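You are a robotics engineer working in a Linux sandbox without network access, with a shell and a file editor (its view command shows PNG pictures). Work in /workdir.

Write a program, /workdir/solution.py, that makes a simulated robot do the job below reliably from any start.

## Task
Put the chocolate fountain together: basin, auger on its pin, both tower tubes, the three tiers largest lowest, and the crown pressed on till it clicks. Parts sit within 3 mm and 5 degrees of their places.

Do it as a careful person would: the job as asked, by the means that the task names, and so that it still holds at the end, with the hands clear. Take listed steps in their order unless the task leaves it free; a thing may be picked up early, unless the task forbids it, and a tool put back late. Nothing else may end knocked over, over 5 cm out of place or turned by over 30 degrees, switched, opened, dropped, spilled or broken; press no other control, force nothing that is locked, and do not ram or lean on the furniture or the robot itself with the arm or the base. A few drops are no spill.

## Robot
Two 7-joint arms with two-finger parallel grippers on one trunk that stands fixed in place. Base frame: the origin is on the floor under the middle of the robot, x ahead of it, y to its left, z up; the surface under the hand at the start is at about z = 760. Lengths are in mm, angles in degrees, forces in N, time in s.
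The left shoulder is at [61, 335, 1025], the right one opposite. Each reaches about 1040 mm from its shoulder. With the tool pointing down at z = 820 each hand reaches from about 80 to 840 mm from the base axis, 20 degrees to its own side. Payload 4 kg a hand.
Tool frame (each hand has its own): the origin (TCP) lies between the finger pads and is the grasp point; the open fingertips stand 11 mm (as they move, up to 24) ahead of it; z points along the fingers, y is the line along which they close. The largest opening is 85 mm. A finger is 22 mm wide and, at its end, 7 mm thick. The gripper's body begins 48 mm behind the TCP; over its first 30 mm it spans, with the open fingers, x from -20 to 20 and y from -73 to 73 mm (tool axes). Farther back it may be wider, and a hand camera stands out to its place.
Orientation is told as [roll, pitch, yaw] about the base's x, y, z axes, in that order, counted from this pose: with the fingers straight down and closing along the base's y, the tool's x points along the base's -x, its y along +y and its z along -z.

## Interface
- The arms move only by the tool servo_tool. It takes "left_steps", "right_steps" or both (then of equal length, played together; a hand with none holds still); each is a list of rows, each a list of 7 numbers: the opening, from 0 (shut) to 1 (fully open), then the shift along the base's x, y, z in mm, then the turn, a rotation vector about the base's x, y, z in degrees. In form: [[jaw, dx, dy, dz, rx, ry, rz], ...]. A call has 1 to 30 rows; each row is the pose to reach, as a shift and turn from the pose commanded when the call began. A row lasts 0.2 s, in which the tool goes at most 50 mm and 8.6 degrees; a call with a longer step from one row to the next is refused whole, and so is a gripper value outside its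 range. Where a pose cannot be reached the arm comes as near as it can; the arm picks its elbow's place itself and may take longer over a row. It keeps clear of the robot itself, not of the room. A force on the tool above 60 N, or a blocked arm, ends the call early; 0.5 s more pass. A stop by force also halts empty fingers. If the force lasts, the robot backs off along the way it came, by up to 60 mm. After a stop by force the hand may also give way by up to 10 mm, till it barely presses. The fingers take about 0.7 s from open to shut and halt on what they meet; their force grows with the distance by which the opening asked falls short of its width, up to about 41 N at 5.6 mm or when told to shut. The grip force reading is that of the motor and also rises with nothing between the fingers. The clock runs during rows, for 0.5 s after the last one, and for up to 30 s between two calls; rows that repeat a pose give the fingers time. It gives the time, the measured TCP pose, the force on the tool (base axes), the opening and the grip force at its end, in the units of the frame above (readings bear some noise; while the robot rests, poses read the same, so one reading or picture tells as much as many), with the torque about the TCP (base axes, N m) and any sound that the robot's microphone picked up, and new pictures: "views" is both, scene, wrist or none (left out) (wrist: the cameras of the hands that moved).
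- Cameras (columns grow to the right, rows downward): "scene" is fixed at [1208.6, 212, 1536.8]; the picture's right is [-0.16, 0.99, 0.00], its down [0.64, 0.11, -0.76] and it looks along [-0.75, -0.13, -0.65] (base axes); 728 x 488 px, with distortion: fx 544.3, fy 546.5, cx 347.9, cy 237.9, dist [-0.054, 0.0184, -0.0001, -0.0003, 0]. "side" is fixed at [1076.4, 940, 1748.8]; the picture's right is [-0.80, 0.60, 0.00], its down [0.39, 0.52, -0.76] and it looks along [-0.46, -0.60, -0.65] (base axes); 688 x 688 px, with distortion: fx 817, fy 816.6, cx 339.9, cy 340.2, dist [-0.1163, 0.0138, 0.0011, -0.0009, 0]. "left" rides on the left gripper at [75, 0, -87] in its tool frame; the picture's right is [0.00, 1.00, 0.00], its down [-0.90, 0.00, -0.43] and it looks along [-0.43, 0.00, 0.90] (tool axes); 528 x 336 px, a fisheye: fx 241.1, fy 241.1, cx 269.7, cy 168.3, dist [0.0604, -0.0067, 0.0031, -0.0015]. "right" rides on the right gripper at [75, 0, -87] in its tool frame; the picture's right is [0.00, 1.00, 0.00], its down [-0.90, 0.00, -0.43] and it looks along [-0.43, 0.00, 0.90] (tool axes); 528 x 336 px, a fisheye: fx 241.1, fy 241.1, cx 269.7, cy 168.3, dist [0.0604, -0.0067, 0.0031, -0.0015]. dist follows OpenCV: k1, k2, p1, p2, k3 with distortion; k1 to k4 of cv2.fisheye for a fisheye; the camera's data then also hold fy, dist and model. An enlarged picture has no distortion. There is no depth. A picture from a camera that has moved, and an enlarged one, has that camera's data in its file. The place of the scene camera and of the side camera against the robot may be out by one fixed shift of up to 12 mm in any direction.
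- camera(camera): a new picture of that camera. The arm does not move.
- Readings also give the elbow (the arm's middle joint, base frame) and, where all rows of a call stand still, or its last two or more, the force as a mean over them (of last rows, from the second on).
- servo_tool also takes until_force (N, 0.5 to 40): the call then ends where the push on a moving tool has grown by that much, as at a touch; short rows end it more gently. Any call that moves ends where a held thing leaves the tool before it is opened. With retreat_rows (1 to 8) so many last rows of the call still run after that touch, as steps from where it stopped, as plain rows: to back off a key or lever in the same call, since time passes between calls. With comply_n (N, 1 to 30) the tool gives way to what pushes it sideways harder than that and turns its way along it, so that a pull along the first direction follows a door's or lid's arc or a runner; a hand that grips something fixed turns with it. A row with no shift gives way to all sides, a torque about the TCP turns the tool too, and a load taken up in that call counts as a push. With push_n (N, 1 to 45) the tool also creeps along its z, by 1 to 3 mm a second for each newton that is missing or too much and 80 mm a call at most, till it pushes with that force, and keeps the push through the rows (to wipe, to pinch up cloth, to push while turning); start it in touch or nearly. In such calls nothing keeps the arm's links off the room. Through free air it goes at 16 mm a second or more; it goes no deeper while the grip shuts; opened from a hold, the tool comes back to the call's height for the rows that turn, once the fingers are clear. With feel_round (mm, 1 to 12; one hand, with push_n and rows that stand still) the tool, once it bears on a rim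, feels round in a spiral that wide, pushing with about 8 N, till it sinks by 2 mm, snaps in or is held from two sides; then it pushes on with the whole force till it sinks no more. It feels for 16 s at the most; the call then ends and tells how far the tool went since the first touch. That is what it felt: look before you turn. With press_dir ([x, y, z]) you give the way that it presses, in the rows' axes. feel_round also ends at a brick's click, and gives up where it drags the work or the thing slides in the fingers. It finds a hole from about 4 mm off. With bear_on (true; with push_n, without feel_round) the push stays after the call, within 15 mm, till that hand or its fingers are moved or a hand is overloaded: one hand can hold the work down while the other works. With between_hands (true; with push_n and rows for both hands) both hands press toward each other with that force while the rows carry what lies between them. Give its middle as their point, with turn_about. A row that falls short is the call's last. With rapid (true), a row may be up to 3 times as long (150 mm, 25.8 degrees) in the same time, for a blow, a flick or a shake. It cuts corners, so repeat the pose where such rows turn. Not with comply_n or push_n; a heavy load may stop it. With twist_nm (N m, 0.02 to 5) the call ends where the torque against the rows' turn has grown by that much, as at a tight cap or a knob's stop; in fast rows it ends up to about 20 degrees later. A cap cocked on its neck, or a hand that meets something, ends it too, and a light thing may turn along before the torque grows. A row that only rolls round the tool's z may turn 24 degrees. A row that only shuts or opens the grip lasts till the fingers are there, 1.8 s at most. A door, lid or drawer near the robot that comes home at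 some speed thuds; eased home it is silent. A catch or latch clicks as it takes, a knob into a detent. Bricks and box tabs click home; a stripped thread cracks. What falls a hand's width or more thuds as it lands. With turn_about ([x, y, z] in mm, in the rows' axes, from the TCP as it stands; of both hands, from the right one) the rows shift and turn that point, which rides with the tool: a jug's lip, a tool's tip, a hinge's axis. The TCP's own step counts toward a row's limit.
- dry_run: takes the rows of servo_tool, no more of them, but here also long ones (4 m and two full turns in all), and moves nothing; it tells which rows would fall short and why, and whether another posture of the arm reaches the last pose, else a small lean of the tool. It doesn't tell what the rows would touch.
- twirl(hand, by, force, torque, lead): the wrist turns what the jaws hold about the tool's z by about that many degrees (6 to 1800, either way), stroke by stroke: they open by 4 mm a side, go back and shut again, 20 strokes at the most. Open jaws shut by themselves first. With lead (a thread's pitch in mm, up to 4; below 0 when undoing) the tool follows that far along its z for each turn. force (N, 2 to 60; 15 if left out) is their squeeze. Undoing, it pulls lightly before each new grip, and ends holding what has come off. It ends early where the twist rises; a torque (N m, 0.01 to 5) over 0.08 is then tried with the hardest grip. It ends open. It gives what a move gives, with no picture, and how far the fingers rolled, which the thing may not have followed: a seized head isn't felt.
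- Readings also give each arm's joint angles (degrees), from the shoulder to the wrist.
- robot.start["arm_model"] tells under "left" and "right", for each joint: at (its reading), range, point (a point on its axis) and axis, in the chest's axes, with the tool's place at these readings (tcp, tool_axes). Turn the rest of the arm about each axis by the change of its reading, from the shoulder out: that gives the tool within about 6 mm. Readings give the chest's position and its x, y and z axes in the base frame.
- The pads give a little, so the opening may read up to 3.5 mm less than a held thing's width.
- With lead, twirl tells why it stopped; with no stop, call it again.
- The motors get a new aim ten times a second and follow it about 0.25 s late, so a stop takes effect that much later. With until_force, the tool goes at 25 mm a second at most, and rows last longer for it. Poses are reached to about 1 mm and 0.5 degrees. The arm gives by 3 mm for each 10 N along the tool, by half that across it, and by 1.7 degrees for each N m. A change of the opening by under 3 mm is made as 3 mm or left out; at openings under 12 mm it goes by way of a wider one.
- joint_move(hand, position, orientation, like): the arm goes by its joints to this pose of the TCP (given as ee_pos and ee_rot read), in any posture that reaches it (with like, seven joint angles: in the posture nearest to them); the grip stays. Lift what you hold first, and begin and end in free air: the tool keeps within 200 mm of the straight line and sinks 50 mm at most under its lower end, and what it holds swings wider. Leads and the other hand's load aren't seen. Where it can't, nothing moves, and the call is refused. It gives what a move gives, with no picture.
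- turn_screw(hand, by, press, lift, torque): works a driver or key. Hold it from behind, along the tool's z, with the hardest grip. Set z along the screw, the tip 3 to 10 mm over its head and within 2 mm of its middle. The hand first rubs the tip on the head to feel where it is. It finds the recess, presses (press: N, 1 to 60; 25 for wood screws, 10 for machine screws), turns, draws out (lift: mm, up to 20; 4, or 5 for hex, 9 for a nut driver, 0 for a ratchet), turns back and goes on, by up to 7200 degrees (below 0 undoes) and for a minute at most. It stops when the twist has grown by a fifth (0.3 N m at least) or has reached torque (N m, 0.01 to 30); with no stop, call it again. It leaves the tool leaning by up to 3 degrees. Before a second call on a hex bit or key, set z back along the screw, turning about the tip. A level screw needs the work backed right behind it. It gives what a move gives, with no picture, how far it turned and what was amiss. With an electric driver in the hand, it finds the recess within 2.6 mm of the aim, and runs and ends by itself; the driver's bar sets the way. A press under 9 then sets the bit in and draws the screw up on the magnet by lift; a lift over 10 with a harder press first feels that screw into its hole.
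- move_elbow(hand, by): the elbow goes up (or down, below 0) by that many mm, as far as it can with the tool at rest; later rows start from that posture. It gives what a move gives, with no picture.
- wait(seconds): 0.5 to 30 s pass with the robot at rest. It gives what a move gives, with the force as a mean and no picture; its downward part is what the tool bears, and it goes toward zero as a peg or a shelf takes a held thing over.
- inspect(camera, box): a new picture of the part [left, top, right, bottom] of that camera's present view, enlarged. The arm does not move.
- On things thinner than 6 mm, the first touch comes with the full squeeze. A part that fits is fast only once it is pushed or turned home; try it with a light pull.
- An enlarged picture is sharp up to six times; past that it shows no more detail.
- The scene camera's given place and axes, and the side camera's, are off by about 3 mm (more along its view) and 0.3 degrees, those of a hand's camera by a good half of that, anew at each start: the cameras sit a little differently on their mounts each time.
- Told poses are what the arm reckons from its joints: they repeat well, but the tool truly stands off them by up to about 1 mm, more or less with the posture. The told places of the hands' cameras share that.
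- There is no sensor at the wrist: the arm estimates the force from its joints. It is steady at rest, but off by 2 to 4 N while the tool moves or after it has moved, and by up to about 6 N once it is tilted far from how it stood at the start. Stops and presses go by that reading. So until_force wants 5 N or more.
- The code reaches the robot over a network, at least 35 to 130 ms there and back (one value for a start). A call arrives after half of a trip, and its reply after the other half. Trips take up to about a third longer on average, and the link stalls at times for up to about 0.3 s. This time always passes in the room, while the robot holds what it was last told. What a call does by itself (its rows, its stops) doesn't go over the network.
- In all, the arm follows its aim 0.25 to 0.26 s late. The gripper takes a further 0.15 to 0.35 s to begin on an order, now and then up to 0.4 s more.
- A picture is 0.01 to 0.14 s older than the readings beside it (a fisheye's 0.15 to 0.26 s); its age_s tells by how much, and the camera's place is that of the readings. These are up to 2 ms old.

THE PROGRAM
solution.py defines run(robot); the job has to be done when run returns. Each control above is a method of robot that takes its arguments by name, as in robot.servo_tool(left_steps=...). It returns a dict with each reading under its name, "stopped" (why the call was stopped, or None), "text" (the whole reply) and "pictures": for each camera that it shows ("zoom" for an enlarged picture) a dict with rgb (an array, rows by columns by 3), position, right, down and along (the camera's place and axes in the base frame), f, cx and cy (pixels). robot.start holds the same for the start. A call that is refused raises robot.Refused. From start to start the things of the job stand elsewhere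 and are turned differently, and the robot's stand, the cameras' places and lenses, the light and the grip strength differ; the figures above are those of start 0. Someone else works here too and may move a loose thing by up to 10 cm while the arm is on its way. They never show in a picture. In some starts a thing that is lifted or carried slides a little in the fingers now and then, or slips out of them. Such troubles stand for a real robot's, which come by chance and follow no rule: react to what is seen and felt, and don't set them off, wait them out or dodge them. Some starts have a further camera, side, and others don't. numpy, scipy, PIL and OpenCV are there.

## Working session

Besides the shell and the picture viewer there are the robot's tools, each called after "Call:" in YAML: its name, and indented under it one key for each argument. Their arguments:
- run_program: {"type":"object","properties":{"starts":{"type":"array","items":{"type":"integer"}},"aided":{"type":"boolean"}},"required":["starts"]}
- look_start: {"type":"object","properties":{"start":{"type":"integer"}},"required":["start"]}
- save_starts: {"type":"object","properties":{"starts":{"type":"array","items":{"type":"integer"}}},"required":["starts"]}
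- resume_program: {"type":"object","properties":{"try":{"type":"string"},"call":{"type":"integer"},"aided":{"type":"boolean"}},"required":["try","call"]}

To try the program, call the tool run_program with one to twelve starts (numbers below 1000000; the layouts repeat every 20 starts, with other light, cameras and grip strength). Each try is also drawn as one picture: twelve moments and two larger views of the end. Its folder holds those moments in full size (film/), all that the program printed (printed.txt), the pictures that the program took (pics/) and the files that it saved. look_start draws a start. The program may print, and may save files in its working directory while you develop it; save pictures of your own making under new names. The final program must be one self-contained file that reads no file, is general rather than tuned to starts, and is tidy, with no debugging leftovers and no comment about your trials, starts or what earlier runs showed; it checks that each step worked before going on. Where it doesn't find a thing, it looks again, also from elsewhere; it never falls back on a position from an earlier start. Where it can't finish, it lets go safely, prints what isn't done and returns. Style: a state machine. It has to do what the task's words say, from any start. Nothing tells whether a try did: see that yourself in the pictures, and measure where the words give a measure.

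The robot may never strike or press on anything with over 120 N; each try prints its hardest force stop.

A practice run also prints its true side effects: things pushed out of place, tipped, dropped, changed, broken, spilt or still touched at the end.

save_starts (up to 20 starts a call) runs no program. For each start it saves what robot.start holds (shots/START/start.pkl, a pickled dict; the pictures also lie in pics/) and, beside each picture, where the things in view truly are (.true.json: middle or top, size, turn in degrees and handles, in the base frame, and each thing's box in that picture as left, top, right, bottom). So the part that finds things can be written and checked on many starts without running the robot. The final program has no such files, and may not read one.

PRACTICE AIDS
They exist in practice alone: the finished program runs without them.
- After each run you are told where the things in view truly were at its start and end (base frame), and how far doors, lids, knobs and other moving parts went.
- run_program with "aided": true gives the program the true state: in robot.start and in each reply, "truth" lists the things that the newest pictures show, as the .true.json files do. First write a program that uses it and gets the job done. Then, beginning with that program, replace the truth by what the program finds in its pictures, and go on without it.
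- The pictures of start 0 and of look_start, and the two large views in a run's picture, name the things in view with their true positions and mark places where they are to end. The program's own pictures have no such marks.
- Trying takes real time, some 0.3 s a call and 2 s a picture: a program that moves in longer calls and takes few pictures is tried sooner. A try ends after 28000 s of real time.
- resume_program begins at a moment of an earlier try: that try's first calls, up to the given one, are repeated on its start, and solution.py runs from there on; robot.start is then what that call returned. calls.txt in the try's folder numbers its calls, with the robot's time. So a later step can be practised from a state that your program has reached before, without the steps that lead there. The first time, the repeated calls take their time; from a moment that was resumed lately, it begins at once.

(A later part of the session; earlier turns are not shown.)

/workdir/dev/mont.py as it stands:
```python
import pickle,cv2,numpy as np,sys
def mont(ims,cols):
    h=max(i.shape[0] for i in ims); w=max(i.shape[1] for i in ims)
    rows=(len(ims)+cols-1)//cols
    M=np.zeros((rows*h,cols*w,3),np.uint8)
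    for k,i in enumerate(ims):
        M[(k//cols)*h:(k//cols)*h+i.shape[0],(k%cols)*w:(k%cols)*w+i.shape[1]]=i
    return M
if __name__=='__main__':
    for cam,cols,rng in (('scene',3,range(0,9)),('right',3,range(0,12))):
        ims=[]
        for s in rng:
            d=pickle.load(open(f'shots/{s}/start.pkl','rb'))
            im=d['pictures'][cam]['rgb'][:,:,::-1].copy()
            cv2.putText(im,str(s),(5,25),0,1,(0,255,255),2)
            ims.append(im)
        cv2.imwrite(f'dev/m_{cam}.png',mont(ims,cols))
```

View /workdir/dev/e1.png

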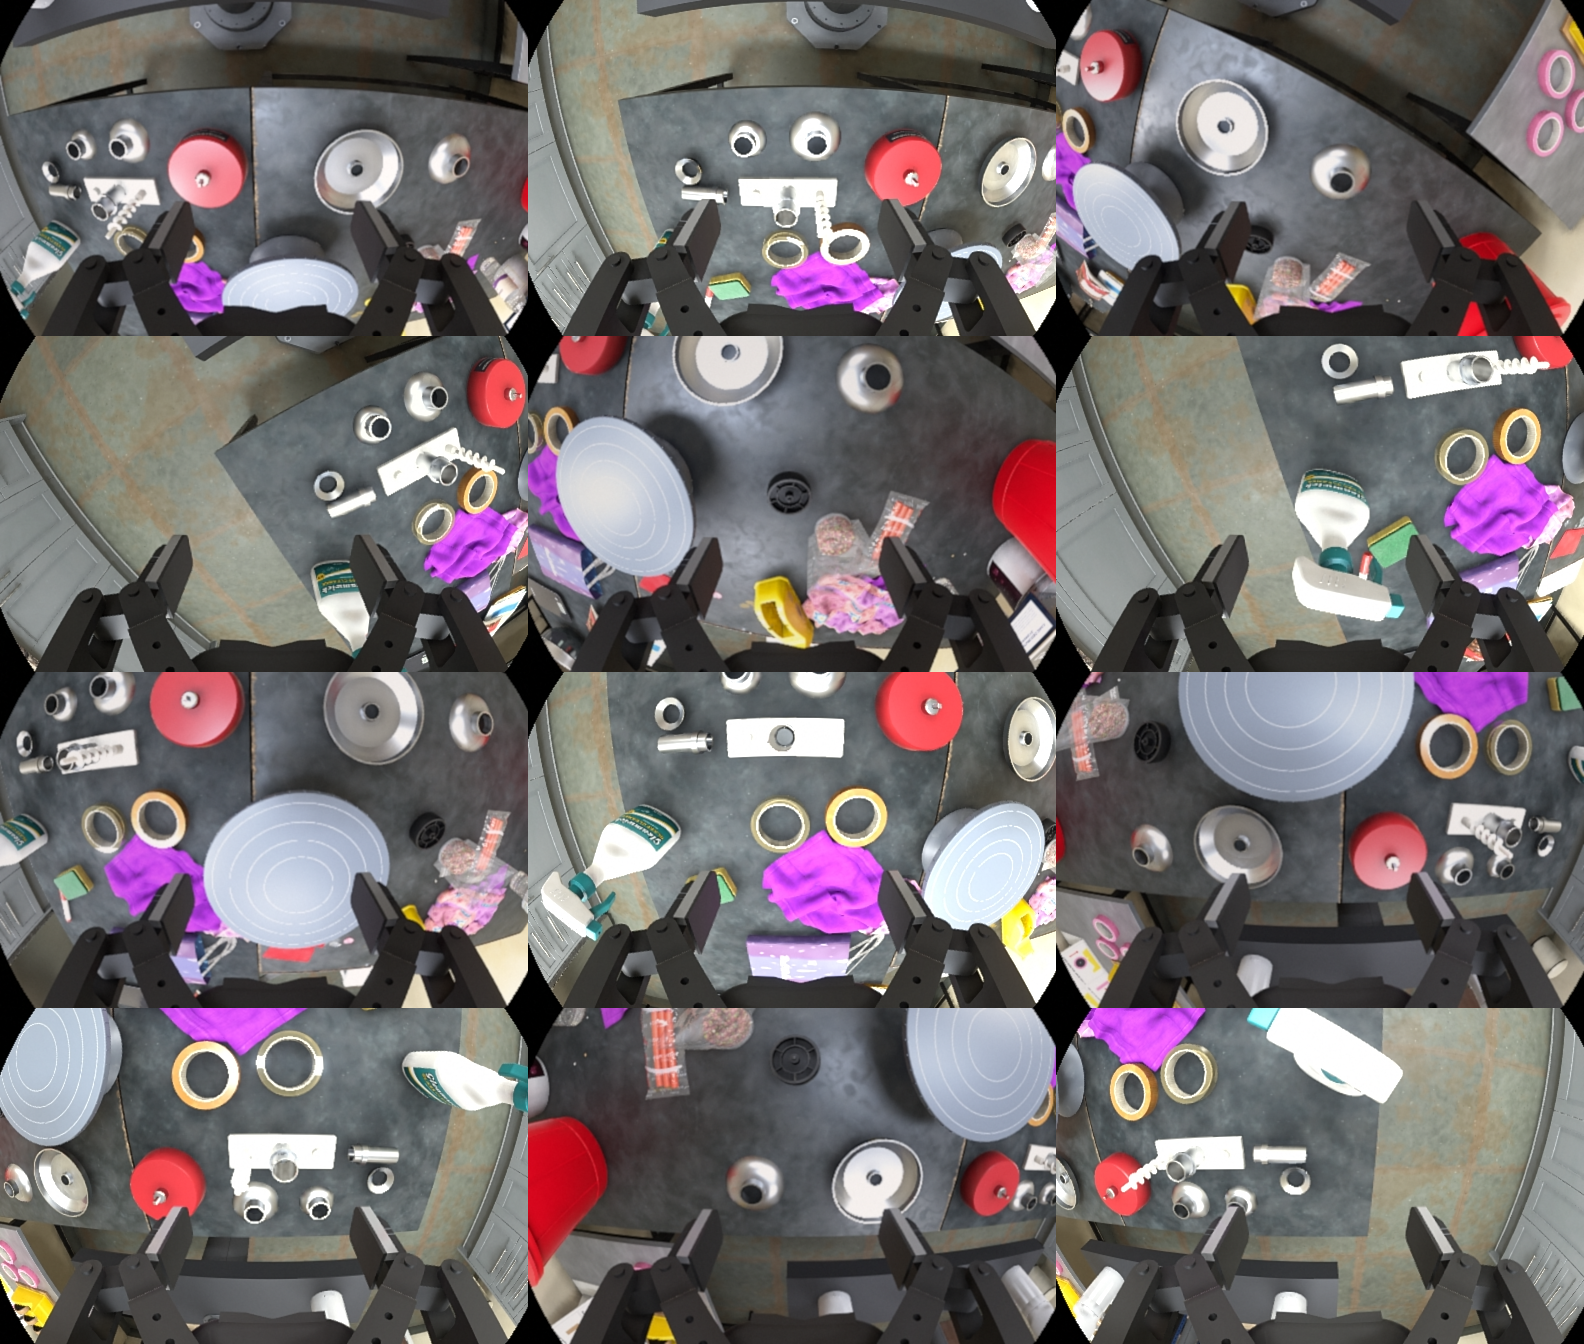

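View /workdir/dev/e2.png

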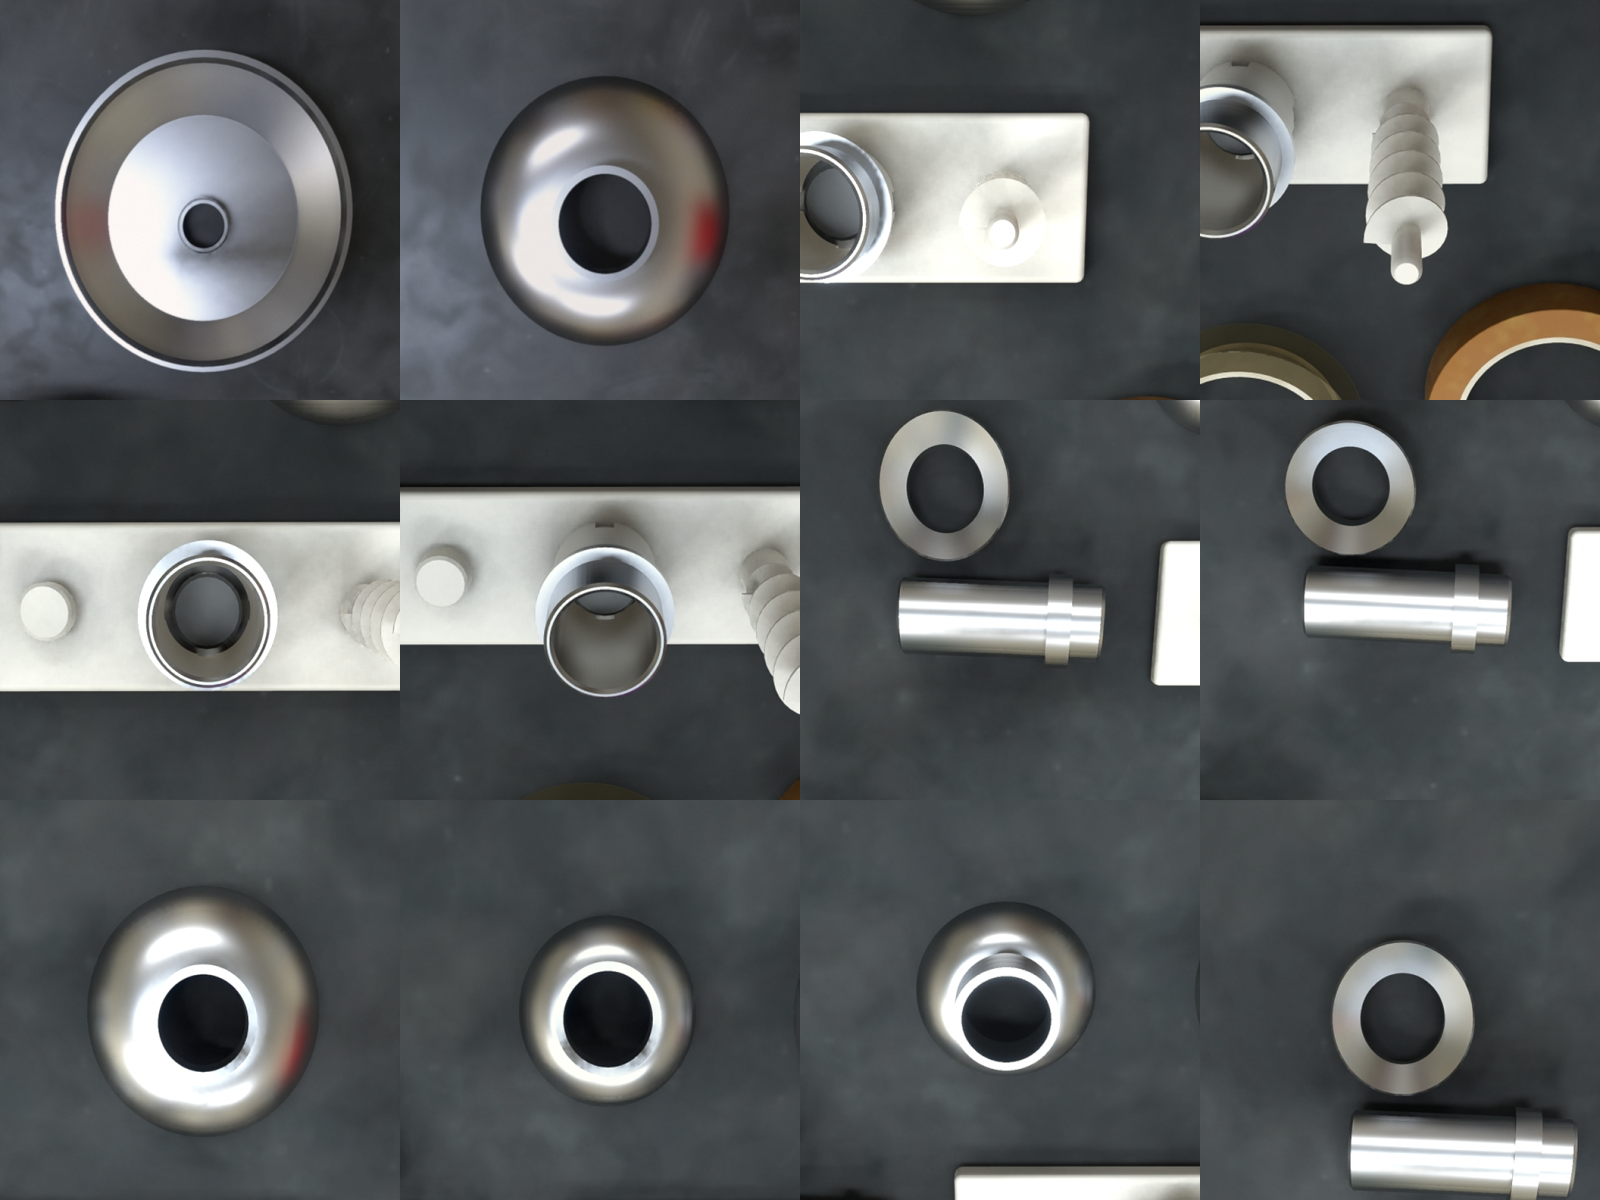

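```bash
cd /workdir; python3 - <<'E'
import pickle
for s in range(20):
    d=pickle.load(open(f'shots/{s}/start.pkl','rb'))
    print(s,d['left_ee_pos'],d['left_joint angles'],d['right_ee_pos'],d['right_joint angles'])
d=pickle.load(open(f'shots/18/start.pkl','rb'))
import pprint; print(d['arm_model']['right'])
E
head -c 3000 runs/010_start38/printed.txt; head -30 runs/010_start38/calls.txt | cut -c1-200
```

```text
0 [436.9, 143.8, 1121.4] [6.9, 16.7, -27.5, 74.8, 7.7, 90.3, 146.6] [477.4, -259.6, 1058.0] [-34.8, 33.9, -76.5, 84.1, 32.9, 87.4, 139.3]
1 [448.1, 105.0, 1087.0] [13.0, 20.8, -25.7, 75.4, 8.9, 85.6, 142.0] [469.7, -273.7, 1028.9] [-37.6, 32.7, -73.9, 89.9, 31.7, 81.4, 141.2]
2 [446.6, 109.3, 1044.2] [2.4, 24.3, -41.4, 82.4, 16.0, 79.3, 135.8] [442.1, -315.7, 1093.8] [-50.3, 30.9, -86.5, 85.6, 30.8, 91.8, 145.6]
3 [541.6, 52.2, 1103.5] [21.8, 37.0, -20.7, 45.6, 12.4, 98.9, 143.4] [426.6, -336.9, 1087.6] [119.6, -38.3, 77.0, 92.2, 37.4, 96.2, 138.7]
4 [539.5, 66.5, 1096.8] [20.9, 35.1, -18.2, 49.8, 10.5, 96.3, 145.3] [455.3, -296.9, 1089.2] [-44.3, 30.5, -81.3, 83.9, 30.1, 90.8, 144.9]
5 [539.4, 62.9, 1092.2] [22.5, 35.0, -14.8, 50.3, 8.4, 95.5, 146.1] [398.5, -452.3, 1126.5] [19.9, 6.8, 46.5, 86.3, -5.0, 89.0, -153.5]
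6 [445.7, 113.1, 1042.2] [7.1, 22.2, -32.7, 83.2, 12.1, 78.1, 139.6] [462.4, -410.3, 1071.2] [37.6, 23.9, 73.5, 87.5, -22.9, 85.6, -143.7]
7 [451.3, 88.6, 1060.1] [17.8, 22.3, -21.0, 77.6, 7.8, 81.5, 141.5] [396.2, -231.9, 1109.0] [-42.0, 17.7, -77.3, 88.0, 17.2, 88.0, 144.7]
8 [525.2, 139.8, 1021.1] [-1.5, 33.8, -42.6, 73.5, 22.4, 81.1, 140.2] [462.4, -285.8, 1051.4] [-41.3, 32.2, -78.1, 88.4, 31.6, 85.0, 142.3]
9 [453.4, 77.0, 1026.8] [16.3, 25.0, -25.3, 80.6, 10.6, 76.7, 138.0] [451.0, -435.6, 1109.0] [31.4, 19.3, 67.2, 82.2, -17.8, 90.1, -145.3]
10 [455.5, 60.2, 1112.5] [28.8, 23.5, -9.0, 64.9, 3.5, 91.9, 143.2] [489.6, -391.2, 1029.3] [28.0, 23.1, 53.1, 89.0, -18.8, 77.3, -152.8]
11 [434.5, 151.1, 1060.2] [8.2, 16.3, -23.2, 86.0, 6.5, 78.9, 148.2] [404.1, -219.4, 1113.9] [-37.2, 19.0, -75.4, 85.7, 18.3, 89.2, 142.4]
12 [443.0, 123.1, 1063.5] [6.3, 20.3, -31.9, 81.6, 10.7, 81.1, 141.8] [407.2, -213.2, 1118.8] [-32.4, 17.1, -68.6, 84.0, 15.9, 89.5, 144.5]
13 [443.7, 119.4, 1058.3] [0.3, 23.0, -42.5, 81.7, 15.4, 81.2, 137.2] [524.4, -424.7, 1053.1] [22.4, 29.6, 57.8, 77.7, -24.8, 85.8, -146.4]
14 [539.3, 66.7, 1117.4] [23.2, 35.1, -13.7, 45.3, 8.0, 100.4, 147.0] [415.6, -350.6, 1082.0] [112.9, -31.9, 81.3, 94.8, 31.5, 90.4, 147.2]
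15 [454.2, 72.4, 1056.7] [22.2, 23.6, -17.0, 75.9, 6.8, 81.6, 141.1] [454.7, -297.4, 1083.7] [-44.6, 31.5, -82.4, 84.7, 31.1, 90.6, 144.0]
16 [450.1, 94.7, 1125.5] [18.1, 21.1, -20.6, 67.2, 7.3, 92.9, 142.9] [473.1, -266.9, 1046.4] [-36.1, 32.8, -74.7, 86.7, 31.7, 84.6, 140.9]
17 [520.0, 157.2, 1032.2] [4.5, 28.4, -26.7, 74.8, 12.5, 79.7, 149.3] [448.5, -306.9, 1072.9] [-47.7, 33.5, -86.5, 87.7, 33.5, 89.9, 141.9]
18 [438.3, 139.3, 1117.6] [7.0, 17.3, -28.2, 74.9, 8.1, 89.8, 145.8] [475.6, -263.4, 1085.5] [-35.4, 33.7, -79.4, 80.1, 33.0, 92.4, 139.7]
19 [376.2, -9.5, 1118.9] [46.1, 20.9, -1.2, 67.3, 0.4, 91.9, 132.8] [492.6, -525.5, 1054.0] [2.8, 26.3, 44.3, 77.2, -18.1, 83.6, -139.6]
{'at': [-35.43, 33.67, -79.36, 80.14, 33.03, 92.38, 139.69], 'range': [[-175.0, 175.0], [-126.0, 126.0], [-175.0, 175.0], [2.0, 145.0], [-175.0, 175.0], [-117.0, 117.0], [-175.0, 175.0]], 'point': [[60.0, -330.0, -128.4], [56.9, -334.4, 0.0], [148.2, -407.2, 175.1], [239.7, -470.8, 353.7], [394.9, -332.2, 365.8], [475.5, -263.6, 370.2], [475.4, -263.4, 202.8]], 'axis': [[0.0, 0.0, 1.0], [0.5798, 0.8148, 0.0], [-0.4517, 0.3214, -0.8323], [-0.5595, 0.6246, 0.5448], [-0.762, -0.6462, -0.0417], [-0.6468, 0.7627, 0.0002], [0.0, -0.0003, 1.0]], 'slides': [False, False, False, False, False, False, False], 'tcp': [475.4, -263.3, 60.7], 'tool_axes': [[-1.0, 0.0002, 0.0], [0.0002, 1.0, 0.0003], [0.0, 0.0003, -1.0]]}
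time: 13.5
left_ee_pos: [580.0, 131.2, 1070.1]
left_ee_rot: [0.2, 0.2, 30.3]
left_force: [-0.3, -0.1, 1.0]
left_wrist_torque: [0.06, 0.01, -0.19]
left_grip_width: 85.2
left_finger_force: 0.0
left_joint angles: [20.0, 35.6, -1.8, 52.2, 1.0, 92.5, 128.3]
left_elbow: [292.2, 252.0, 1367.1]
right_ee_pos: [579.0, -170.5, 1069.3]
right_ee_rot: [0.0, -0.3, -17.0]
right_force: [1.1, -0.2, 0.6]
right_wrist_torque: [0.0, 0.21, 0.05]
right_grip_width: 85.2
right_finger_force: 0.0
right_joint angles: [47.6, 58.7, 105.6, 59.0, -68.4, 117.4, -175.8]
right_elbow: [314.0, -71.1, 1238.0]
right hand out of reach, approached as far as the arm can: row 1 (row 1: joint 6, 7 at its end (1 is at the shoulder); short by 1.0 mm and 7.0 degrees)
left joints allow a turn about the tool's z of: [50.0, -330.0]
right joints allow a turn about the tool's z of: [0.0, -360.0]
chest position: [-0.2, 0.1, 1025.0]
chest axes: [[1.0, 0.0, 0.0], [0.0, 1.0, 0.0], [0.0, 0.0, 1.0]]
right hand would fall short: row 1, 2, 3, 4, 5, 6, 7, 8, 9, 10, 11, 12, 13, 14, 15, 16, 17, 18, 19, 20, 21, 22 (row 1: joint 6, 7 at its end (1 is at the shoulder); short by 10.0 mm and 7.0 degrees; another posture of the arm reaches the last pose)
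time: 14.3
left_ee_pos: [580.0, 146.2, 1070.0]
left_ee_rot: [0.2, 0.2, 38.4]
left_force: [-0.3, 0.4, 1.2]
left_wrist_torque: [-0.11, 0.12, -0.03]
left_grip_width: 85.2
left_finger_force: 0.0
left_joint angles: [19.1, 34.5, -0.3, 54.0, 0.1, 91.7, 122.2]
left_elbow: [286.9, 256.9, 1371.0]
right_ee_pos: [577.9, -173.2, 1068.4]
right_ee_rot: [0.3, -0.7, -17.5]
right_force: [0.6, -0.5, 1.3]
right_wrist_torque: [0.1, 0.19, -0.05]
right_grip_width: 85.2
right_finger_force: 0.0
right_joint angles: [48.1, 58.7, 106.0, 60.5, -68.2, 116.8, -175.3]
right_elbow: [312.0, -68.9, 1238.1]
right hand out of reach, approached as far as the arm can: row 1 (row 1: joint 6, 7 at its end (1 is at the shoulder); short by 10.0 mm and 7.0 degrees)
left joints allow a turn about the tool's z of: [60.0, -330.0]
right joints allow a turn about the tool's z of: [0.0, -360.0]
chest position: [-0.2, 0.1, 1025.0]
chest axes: [[1.0, 0.0, 0.0], [0.0, 1.0, 0.0], [0.0, 0.0, 1.0]] None
1 1.3 s servo_tool
2 2.0 s servo_tool
3 4.0 s servo_tool
4 6.3 s servo_tool
5 8.4 s servo_tool
6 11.4 s servo_tool
7 12.7 s servo_tool
8 13.5 s servo_tool
9 13.6 s dry_run
10 14.3 s servo_tool
```

```bash
cd /workdir; python3 - <<'E'
import pickle,cv2,sys,numpy as np
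sys.path.insert(0,'dev')
from mont import mont
for s in (21,24,26,28,30,31,34,35,36):
    D=pickle.load(open(f'runs/009_start{s}/data.pkl','rb')); print(s,D['start']['right']['position'],D['start']['left']['position'],D['T']['chocolate fountain base'])
D=pickle.load(open('runs/009_start26/data.pkl','rb'))
cv2.imwrite('dev/e1.png',mont([D['calib'][k]['pic']['rgb'][:,:,::-1] for k in (1,2,3,6,7,8)],3))
E
```

```text
21 [ 385.9 -287.3 1191.7] [ 455.4  122.9 1108.9] {'name': 'chocolate fountain base', 'centre': [505.0, 20.0, 802.0], 'size': [140.0, 140.0, 84.0], 'yaw': -90.0, 'tilt': 0, 'foot_top_z': [760.0, 844.0]}
24 [ 362.1 -322.9 1187.5] [ 376.6   82.3 1183.5] {'name': 'chocolate fountain base', 'centre': [455.0, 20.0, 802.0], 'size': [140.0, 140.0, 84.0], 'yaw': -90.0, 'tilt': 0, 'foot_top_z': [760.0, 844.0]}
26 [ 382.2 -294.8 1177.6] [ 300.3   25.3 1205.5] {'name': 'chocolate fountain base', 'centre': [405.0, 20.0, 802.0], 'size': [140.0, 140.0, 84.0], 'yaw': -90.0, 'tilt': 0, 'foot_top_z': [760.0, 844.0]}
28 [ 354.8 -331.8 1156. ] [ 367.2  123.  1137.8] {'name': 'chocolate fountain base', 'centre': [355.0, 70.0, 802.0], 'size': [140.0, 140.0, 84.0], 'yaw': -90.0, 'tilt': 0, 'foot_top_z': [760.0, 844.0]}
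30 [ 351.6 -337.8 1150.8] [ 302.1    1.6 1205.9] {'name': 'chocolate fountain base', 'centre': [505.0, -30.0, 802.0], 'size': [140.0, 140.0, 84.0], 'yaw': -90.0, 'tilt': 0, 'foot_top_z': [760.0, 844.0]}
31 [ 359.1 -149.2 1157. ] [ 358.8  150.7 1161.4] {'name': 'chocolate fountain base', 'centre': [555.0, 70.0, 802.0], 'size': [140.0, 140.0, 84.0], 'yaw': -90.0, 'tilt': 0, 'foot_top_z': [760.0, 844.0]}
34 [ 379.3 -432.2 1148.7] [ 299.2   29.7 1113.9] {'name': 'chocolate fountain base', 'centre': [505.0, -80.0, 802.0], 'size': [140.0, 140.0, 84.0], 'yaw': -90.0, 'tilt': 0, 'foot_top_z': [760.0, 844.0]}
35 [ 395.  -272.2 1121.2] [ 379.4   66.3 1147.9] {'name': 'chocolate fountain base', 'centre': [405.0, 70.0, 802.0], 'size': [140.0, 140.0, 84.0], 'yaw': -90.0, 'tilt': 0, 'foot_top_z': [760.0, 844.0]}
36 [ 355.9 -332.4 1161.5] [ 379.2   77.2 1207.4] {'name': 'chocolate fountain base', 'centre': [505.0, 70.0, 802.0], 'size': [140.0, 140.0, 84.0], 'yaw': -90.0, 'tilt': 0, 'foot_top_z': [760.0, 844.0]}
```

View /workdir/dev/e1.png

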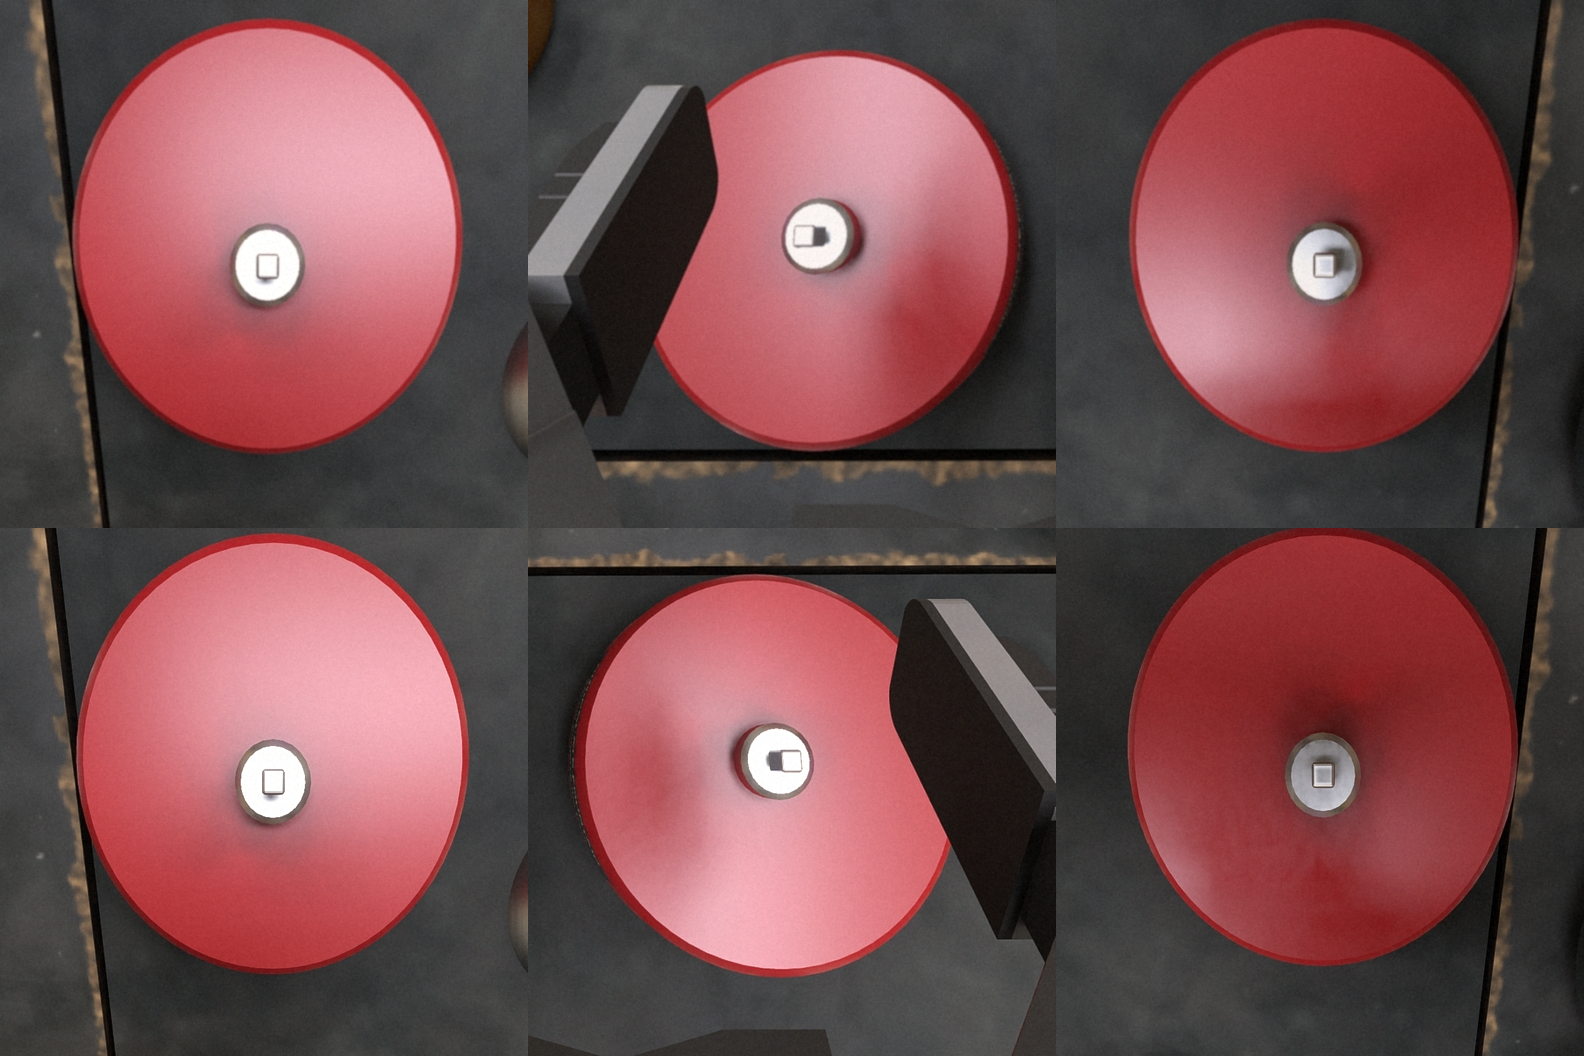

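```bash
mkdir -p /workdir/src; cd /workdir; cat > src/1_geometry.py <<'E'
"""Puts the chocolate fountain together, part by part, with the two hand cameras as its eyes.

Lengths are in mm, angles in degrees and forces in N. A part's own frame has its origin in
the middle of its foot and its z along its axis.
"""
from dataclasses import dataclass, field
from functools import cached_property

import cv2
import numpy as np
from scipy import ndimage
from scipy.spatial.transform import Rotation

UP = np.array([0.0, 0.0, 1.0])
FINGERS_DOWN = np.diag([-1.0, 1.0, -1.0])
TABLE = 760.0
STAND = 12.0                    # thickness of the drying stand that parts may be on
SIDE = {'left': 1, 'right': -1}


# ---------------------------------------------------------------------------- geometry

def rotation(vector):
    return Rotation.from_rotvec(vector, degrees=True).as_matrix()


def rotation_vector(matrix):
    return Rotation.from_matrix(matrix).as_rotvec(degrees=True)


def hand_axes(yaw, lean=0.0):
    """Tool axes for fingers that point down, leant toward the camera's side, then yawed."""
    return Rotation.from_euler('ZY', [yaw, lean], degrees=True).as_matrix() @ FINGERS_DOWN


def unit(v):
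    return v / (np.linalg.norm(v, axis=-1, keepdims=True) + 1e-12)


def angle_between(a, b):
    return float(np.degrees(np.arccos(np.clip(unit(a) @ unit(b), -1, 1))))


def wrap(angle, period=360.0):
    return (angle + period / 2) % period - period / 2


class Pose:
    def __init__(self, p, axes=np.eye(3)):
        self.p = np.array(p, float)
        self.axes = np.array(axes, float)

    def __matmul__(self, other):
        return Pose(self.to_world(other.p), self.axes @ other.axes)

    def to_world(self, points):
        return points @ self.axes.T + self.p

    def to_local(self, points):
        return (points - self.p) @ self.axes

    def inverse(self):
        return Pose(-self.p @ self.axes, self.axes.T)

    def shifted(self, by):
        return Pose(self.p + by, self.axes)

    def nudged(self, q):
        """Shifted by q[:3] and turned by q[3:], both in the pose's own axes."""
        return self @ Pose(q[:3], rotation(q[3:]))

    def toward(self, other, share):
        turn = rotation_vector(other.axes @ self.axes.T)
        return Pose(self.p + share * (other.p - self.p), rotation(share * turn) @ self.axes)

    def gap_to(self, other):
        """Distance and angle to the other pose."""
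        turn = rotation_vector(other.axes @ self.axes.T)
        return float(np.linalg.norm(other.p - self.p)), float(np.linalg.norm(turn))

    @property
    def z(self):
        return self.axes[:, 2]

    @property
    def yaw(self):
        return float(np.degrees(np.arctan2(self.axes[1, 0], self.axes[0, 0])))


E
cat > src/2_shapes.py <<'E'
# ---------------------------------------------------------------------------- shapes

def circle(radius, height):
    """Points on a ring round the z axis, and the ring's direction at each."""
    a = np.linspace(0, 2 * np.pi, int(np.clip(2.5 * radius, 20, 80)), endpoint=False)
    return (np.stack([radius * np.cos(a), radius * np.sin(a), 0 * a + height], 1),
            np.stack([-np.sin(a), np.cos(a), 0 * a], 1))


def segment(a, b, spacing=2.0):
    """Points on a straight edge, and its direction at each."""
    a, b = np.array(a, float), np.array(b, float)
    n = max(2, int(np.linalg.norm(b - a) / spacing))
    return a + np.outer((np.arange(n) + 0.5) / n, b - a), np.tile(unit(b - a), (n, 1))


class Shape:
    """A turned body: its section in (radius, height), its sharp rings and its straight walls."""

    CELL = 0.25

    def __init__(self, section, rings, walls=(), other_edges=()):
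        self.section = np.array(section, float)
        self.radius, self.height = self.section.max(0)
        self.walls = walls
        self.edges = [circle(*ring) for ring in rings] + list(other_edges)
        cells = np.zeros((int(self.height / self.CELL) + 9, int(self.radius / self.CELL) + 5), np.uint8)
        cv2.fillPoly(cells, [np.int32(np.round(self.section / self.CELL) + [0, 4])], 1)
        self.solid = cv2.erode(cells, np.ones((3, 3), np.uint8)) > 0

    def outline(self, eye):
        """Points and directions of the edges, with the walls' contours as seen from the eye."""
        edges = list(self.edges)
        reach, bearing = np.hypot(eye[0], eye[1]), np.arctan2(eye[1], eye[0])
        for radius, low, high in self.walls:
            if reach > 1.5 * radius:
                for a in bearing + np.array([1, -1]) * np.arccos(radius / reach):
                    x, y = radius * np.cos(a), radius * np.sin(a)
                    edges.append(segment([x, y, low], [x, y, high]))
        return np.vstack([e[0] for e in edges]), np.vstack([e[1] for e in edges])

    def contains(self, points):
        column = np.minimum(np.hypot(points[..., 0], points[..., 1]) / self.CELL, self.solid.shape[1] - 1)
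        row = np.clip(points[..., 2] / self.CELL + 4, 0, self.solid.shape[0] - 1)
        return self.solid[np.int32(row + 0.5), np.int32(column + 0.5)]

    def hides(self, points, eye):
        """Which of the points the body hides from the eye (all in the body's frame)."""
        rays = unit(eye - points)
        size = np.hypot(self.radius, self.height / 2)
        nearest = (([0, 0, self.height / 2] - points) * rays).sum(1)
        steps = np.maximum(nearest - size, 0.5)[:, None] + np.arange(0, 2 * size, 0.7)
        return self.contains(points[:, None] + steps[..., None] * rays[:, None]).any(1)


E
cat > src/3_vision.py <<'E'
# ---------------------------------------------------------------------------- pictures

def edge_field(image, blur):
    """Squared colour gradient as a vector at twice its angle, so that its sign drops out."""
    smooth = cv2.GaussianBlur(np.float32(image), (0, 0), blur)
    gx = cv2.Sobel(smooth, -1, 1, 0, scale=1 / 8)
    gy = cv2.Sobel(smooth, -1, 0, 1, scale=1 / 8)
    return np.dstack([(gx * gx - gy * gy).mean(2), (2 * gx * gy).mean(2)])


def levelled(edges, faint):
    """The edge field with all edges well above the faint ones made equally strong."""
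    return edges / (np.linalg.norm(edges, axis=-1, keepdims=True) + faint ** 2)


def doubled(normals):
    x, y = normals[..., 0], normals[..., 1]
    return np.stack([x * x - y * y, 2 * x * y], -1)


def sample(image, uv):
    return cv2.remap(image, np.float32(uv), None, cv2.INTER_LINEAR)


class View:
    """One picture of a hand camera, with the hand as it stood."""

    def __init__(self, picture, camera, hand=None, opening=85.0):
        self.picture = picture
        self.camera = camera
        self.hand = hand
        self.opening = opening

    @cached_property
    def edges(self):
        return edge_field(self.picture['rgb'], 1.1)

    def project(self, points):
        pic = self.picture
        local = self.camera.to_local(points)
        off_axis = np.hypot(local[..., 0], local[..., 1]) + 1e-9
        if pic.get('model') == 'fisheye':
            angle = np.minimum(np.arctan2(off_axis, local[..., 2]), 1.5)
            scale = angle * np.polyval([*pic['dist'][::-1], 1], angle ** 2) / off_axis
        else:
            scale = 1 / np.maximum(local[..., 2], 1)
        return local[..., :2] * scale[..., None] * [pic['f'], pic.get('fy', pic['f'])] + [pic['cx'], pic['cy']]

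    def pixels_per_mm(self, point):
        return self.picture['f'] / np.linalg.norm(point - self.camera.p)

    def normals(self, points, directions):
        along = unit(self.project(points + 0.1 * directions) - self.project(points))
        return along[:, ::-1] * [1, -1]

    def shows(self, points):
        """Which points lie in the picture and clear of the hand's own fingers."""
        uv = self.project(points)
        shown = ((uv > 3) & (uv < np.array(self.picture['rgb'].shape[1::-1]) - 4)).all(-1)
        if self.hand is not None:
            shown &= ~hand_hides(self.opening, self.hand.to_local(points), self.hand.to_local(self.camera.p))
        return shown

    def nearest_edges(self, uv, normals, width):
        """For each point: how far along its normal the edges near it lie, and how clear they are."""
        step = max(0.5, width / 6)
        offsets = step * np.arange(-np.ceil(3 * width / step) - 1, np.ceil(3 * width / step) + 2)
        found = sample(self.edges, uv[:, None] + offsets[:, None] * normals[:, None])
        along = np.maximum((found * doubled(normals)[:, None]).sum(-1), 0)
        before, at, after = along[:, :-2], along[:, 1:-1], along[:, 2:]
        clarity = (at / (np.linalg.norm(found[:, 1:-1], axis=-1) + 1e-6)) ** 3 * at / (at + 4)
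        where = offsets[1:-1] + step * np.clip((after - before) / (2 * (2 * at - before - after) + 1e-6), -0.5, 0.5)
        weight = ((at > before) & (at >= after)) * clarity * np.exp(-0.5 * (where / width) ** 2)
        return (weight * where).sum(1) / (weight.sum(1) + 1e-9), weight.max(1)


def visible_outline(view, shape, pose, others=()):
    """The shape's edges that the view should show, in the shape's frame."""
    points, directions = shape.outline(pose.to_local(view.camera.p))
    world = pose.to_world(points)
    shown = view.shows(world)
    for body, at in [(shape, pose), *others]:
        shown[shown] = ~body.hides(at.to_local(world[shown]), at.to_local(view.camera.p))
    return points[shown], directions[shown]


def align(traces, place, spread, widths):
    """Finds the q that lays edge points on the pictures' edges, and tells how well they lie.

    traces holds (view, points, directions), place(q, view) gives the points' frame, spread is how
    far each number of q is thought to be from zero, and widths how far to search in each round.
    """
    traces = [trace for trace in traces if len(trace[1])]
    spread = np.maximum(np.array(spread, float), 1e-4)
    q, match = np.zeros(len(spread)), [np.zeros(1)]
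    for width in widths:
        stiffness, pull, match = np.diag(spread ** -2), -q / spread ** 2, []
        for view, points, directions in traces:
            pose = place(q, view)
            world = pose.to_world(points)
            scale = view.pixels_per_mm(world.mean(0))
            uv, normals = view.project(world), view.normals(world, directions @ pose.axes.T)
            offset, weight = view.nearest_edges(uv, normals, max(width * scale, 0.7))
            moved = np.array([view.project(place(q + 0.01 * e, view).to_world(points)) for e in np.eye(len(q))])
            slope = ((moved - uv) * normals).sum(-1) / (0.01 * scale)
            stiffness += 2 * (slope * weight) @ slope.T
            pull += 2 * (slope * weight) @ (offset / scale)
            match.append(weight)
        q = q + np.linalg.solve(stiffness, pull)
    return q, float(np.concatenate(match or [np.zeros(1)]).mean())


def best_shift(traces, pose, shifts):
    """The one among the shifts that lays the edge points best on the pictures' edges."""
    total = np.zeros(len(shifts))
    for view, points, directions in traces:
        if len(points):
            world = pose.to_world(points)
            shrink = min(1.0, 1.6 / view.pixels_per_mm(world.mean(0)))
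            small = cv2.resize(view.picture['rgb'], None, fx=shrink, fy=shrink, interpolation=cv2.INTER_AREA)
            uv = (view.project(world + shifts[:, None]) + 0.5) * shrink - 0.5
            found = sample(levelled(edge_field(small, 0.7), 5.0), uv)
            total += (found * doubled(view.normals(world, directions @ pose.axes.T))).sum((1, 2))
    return shifts[np.argmax(total)]


def grid(first, second, reach, step=1.0):
    """Shifts along two directions, out to the reach."""
    steps = np.arange(-reach, reach + step / 2, step)
    return (steps[:, None, None] * first + steps[:, None] * second).reshape(-1, 3)


FINE = (1.2, 1.2, 0.8, 0.8, 0.5, 0.5, 0.35, 0.35, 0.35)


def fit(views, shape, pose, spread, shifts=None, others=()):
    """The pose near the given one at which the shape's edges match the views, and the match (0 to 1).

    spread holds the doubt in the pose's own axes: three shifts and three turns about the middle.
    """
    def traces():
        return [(view, *visible_outline(view, shape, pose, others)) for view in views]

    if shifts is not None:
        pose = pose.shifted(best_shift(traces(), pose, shifts))
    middle = Pose(UP * shape.height / 2)

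    def place(q, view=None):
        return (pose @ middle).nudged(q) @ middle.inverse()

    q, match = align(traces(), place, spread, FINE)
    return place(q), match


E
cat > src/2b_hand.py <<'E'
def fingertip(opening):
    """How far the fingertips stand ahead of the TCP."""
    return -32.75 + np.sqrt(57.15 ** 2 - ((opening - 12) / 2) ** 2)


def hand_boxes(opening):
    """The fingers and the palm as boxes in the tool frame: rows of lowest and highest corner."""
    tip, y = fingertip(opening), opening / 2
    finger = np.array([[[-11, y, tip - 38], [11, y + 7.5, tip]],
                       [[-11, y + 6, tip - 46], [11, y + 14, tip - 6]],
                       [[-20, y - 4, tip - 60], [20, y + 31, tip - 38]],
                       [[-20, 0, -98], [20, max(y + 31, 64), tip - 58]]])
    other = np.sort(finger * [1, -1, 1], axis=1)
    return np.vstack([finger, other, [[[-38, -42, -105], [38, 42, -68]], [[-20, -42, -70], [20, 42, -48]]]])


def hand_hides(opening, points, eye):
    """Which of the points the hand hides from the eye (all in the tool frame)."""
    rays = points - eye + 1e-9
    hidden = np.zeros(points.shape[:-1], bool)
    for low, high in hand_boxes(opening):
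        a, b = (low - 1 - eye) / rays, (high + 1 - eye) / rays
        enter, leave = np.minimum(a, b).max(-1), np.maximum(a, b).min(-1)
        hidden |= (enter < leave) & (enter < 1) & (leave > 0)
    return hidden


E
cat > dev/load.py <<'E'
import pickle,glob,sys,os,numpy as np,cv2
sys.path.insert(0,'/workdir/dev')
from mont import mont
for f in sorted(glob.glob('/workdir/src/*.py')): exec(compile(open(f).read(),f,'exec'),globals())
np.set_printoptions(precision=2,suppress=True,linewidth=160)
STARTS=(21,24,26,28,30,31,35,36)
def data(s): return pickle.load(open(f'/workdir/runs/009_start{s}/data.pkl','rb'))
def told(pic): return Pose(pic['position'],np.stack([pic['right'],pic['down'],pic['along']],1))
def handpose(pos,rot): return Pose(pos,Rotation.from_euler('xyz',rot,degrees=True).as_matrix()@FINGERS_DOWN)
def view_of(r,fix=None):
    H=handpose(r['pos'],r['rot']); C=told(r['pic'])
    if fix is not None: C=H@fix[r['hand']]@H.inverse()@C
    return View(r['pic'],C,H,r['w'])
def draw(view,shape,pose,others=(),im=None,scale=1):
    if im is None: im=cv2.resize(view.picture['rgb'][:,:,::-1].copy(),None,fx=scale,fy=scale,interpolation=cv2.INTER_CUBIC)
    P,_=visible_outline(view,shape,pose,others)
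    for u in (view.project(pose.to_world(P))+.5)*scale-.5: cv2.circle(im,(int(u[0]*16),int(u[1]*16)),14,(0,200,0),-1,cv2.LINE_AA,4)
    return im
E
cat > dev/t1.py <<'E'
from load import *
D=data(26); r=D['calib'][1]; print({k:v for k,v in r['pic'].items() if k!='rgb'}); print({k:v for k,v in D['start']['left'].items() if k!='rgb'})
CAM=Pose([75,0,-87])
def base_shape(rings): return Shape([(0,0),(70,0),(rings[1][0],rings[1][1]),rings[0],(12,50),rings[3],rings[2],(3,66),(3,84),(0,84)],rings)
rings=[(64,50),(67,46),(10,66),(12,64)]
for it in range(3):
  res=[]
  for s in STARTS:
    D=data(s); B=np.array(D['T']['chocolate fountain base']['centre']); B[2]=760
    for h in SIDE:
        views=[view_of(r) for r in D['calib'] if r['hand']==h]
        sh=base_shape(rings); pose=Pose(B); fix=Pose([0,0,0])
        def place(q,v): return v.hand@CAM@(fix.nudged(q[:6])).inverse()@CAM.inverse()@v.hand.inverse()@pose.shifted(q[6:9])
        tr=[(v,*visible_outline(v,sh,pose)) for v in views]
        q,m=align(tr,place,[2,2,2,.25,.25,.25,3,3,.3],(3,3,3,2,2,2)+FINE)
        line=[]
        for k,ring in enumerate(rings):
            class Sc(Pose): pass
            P,T=circle(*ring)
            def pl(d,v):
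                p=place(q,v); return Pose(p.p+p.z*d[1],p.axes@np.diag([1+d[0]/ring[0]]*2+[1]))
            tr=[]
            for v in views:
                ok=v.shows(pose.to_world(P))&~sh.hides(P,pose.to_local(v.camera.p)); tr.append((v,P[ok],T[ok]))
            d,mm=align(tr,pl,[2,3],FINE); line+=[ring[0]+d[0],ring[1]+d[1],mm]
        res.append(line)
        if it==2: print(s,h,q,round(m,2))
  res=np.array(res); print(np.median(res,0),res.std(0)); med=np.median(res,0).reshape(-1,3)
  rings=[(m[0],m[1] if k!=0 else 50) for k,m in enumerate(med)]
E
cd dev; time python3 t1.py
```

```text
{'position': array([ 406.1,   22. , 1045.6]), 'right': array([ 0., -1., -0.]), 'down': array([-0.9 , -0.  ,  0.43]), 'along': array([-0.43,  0.  , -0.9 ]), 'f': 627.9, 'cx': 262.7, 'cy': 561.5, 'age_s': 0.19}
{'position': array([ 300.3,   25.3, 1205.5]), 'right': array([-0.,  1.,  0.]), 'down': array([ 0.9 , -0.  ,  0.43]), 'along': array([ 0.43,  0.  , -0.9 ]), 'f': 241.1, 'cx': 269.7, 'cy': 168.3, 'fy': 241.1, 'dist': array([ 0.06, -0.01,  0.  , -0.  ]), 'model': 'fisheye', 'age_s': 0.184}
[63.26 51.95  0.79 66.64 47.61  0.73 10.09 67.49  0.79 12.03 65.25  0.7 ] [0.09 0.31 0.03 0.19 0.69 0.03 0.04 0.37 0.04 0.02 0.39 0.05]
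[63.06 51.43  0.9  66.29 47.63  0.8  10.05 67.41  0.94 11.98 65.32  0.81] [0.05 0.17 0.02 0.14 0.48 0.02 0.03 0.19 0.02 0.02 0.2  0.04]
21 left [-0.07  1.95  0.92  0.21  0.05  0.09  1.06  0.76  0.1 ] 0.75
21 right [ 0.76 -1.6   0.45  0.06 -0.34  0.06 -0.3   0.77 -0.27] 0.77
24 left [-0.13 -1.14 -2.71  0.02  0.16  0.31 -0.45  0.09  0.02] 0.8
24 right [-2.2  -0.9  -2.82 -0.    0.23 -0.15  0.92 -0.06 -0.35] 0.79
26 left [ 1.14  0.36  0.13  0.04  0.01 -0.04  0.76  1.07  0.08] 0.8
26 right [-3.24 -1.64  0.91 -0.05  0.06  0.04  0.43 -1.18 -0.44] 0.77
28 left [ 1.23  0.76 -0.82 -0.01 -0.02  0.09 -0.6   0.02  0.56] 0.76
28 right [-1.46  1.04  1.89  0.17  0.19  0.04 -0.11  1.25 -0.61] 0.77
30 left [-2.17  1.09  3.1   0.27  0.08 -0.14  1.04  1.29 -0.17] 0.79
30 right [-0.68  0.23 -2.67 -0.01  0.09  0.01  0.08 -0.13 -0.3 ] 0.75
31 left [-1.9   0.54  1.96 -0.09  0.06  0.15 -0.14 -0.3   0.03] 0.77
31 right [-0.3  -0.93 -0.92 -0.26  0.26 -0.1  -0.62  0.78 -0.03] 0.75
35 left [-0.99  0.71  1.44  0.04 -0.04 -0.   -0.66 -1.43 -0.3 ] 0.79
35 right [ 2.22  0.47 -1.73  0.02  0.15 -0.07  0.05  0.4  -0.23] 0.78
36 left [ 1.28  1.19 -2.19  0.34 -0.03 -0.15  0.74  1.1  -0.35] 0.76
36 right [-0.35 -0.52  1.8  -0.03  0.11 -0.07 -0.22 -0.29 -0.48] 0.75
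[62.96 51.14  0.91 66.2  47.21  0.82 10.02 67.21  0.95 11.95 65.16  0.8 ] [0.05 0.19 0.02 0.1  0.35 0.02 0.03 0.21 0.02 0.01 0.23 0.04]
real	0m16.515s
user	0m16.356s
sys	0m0.273s
```

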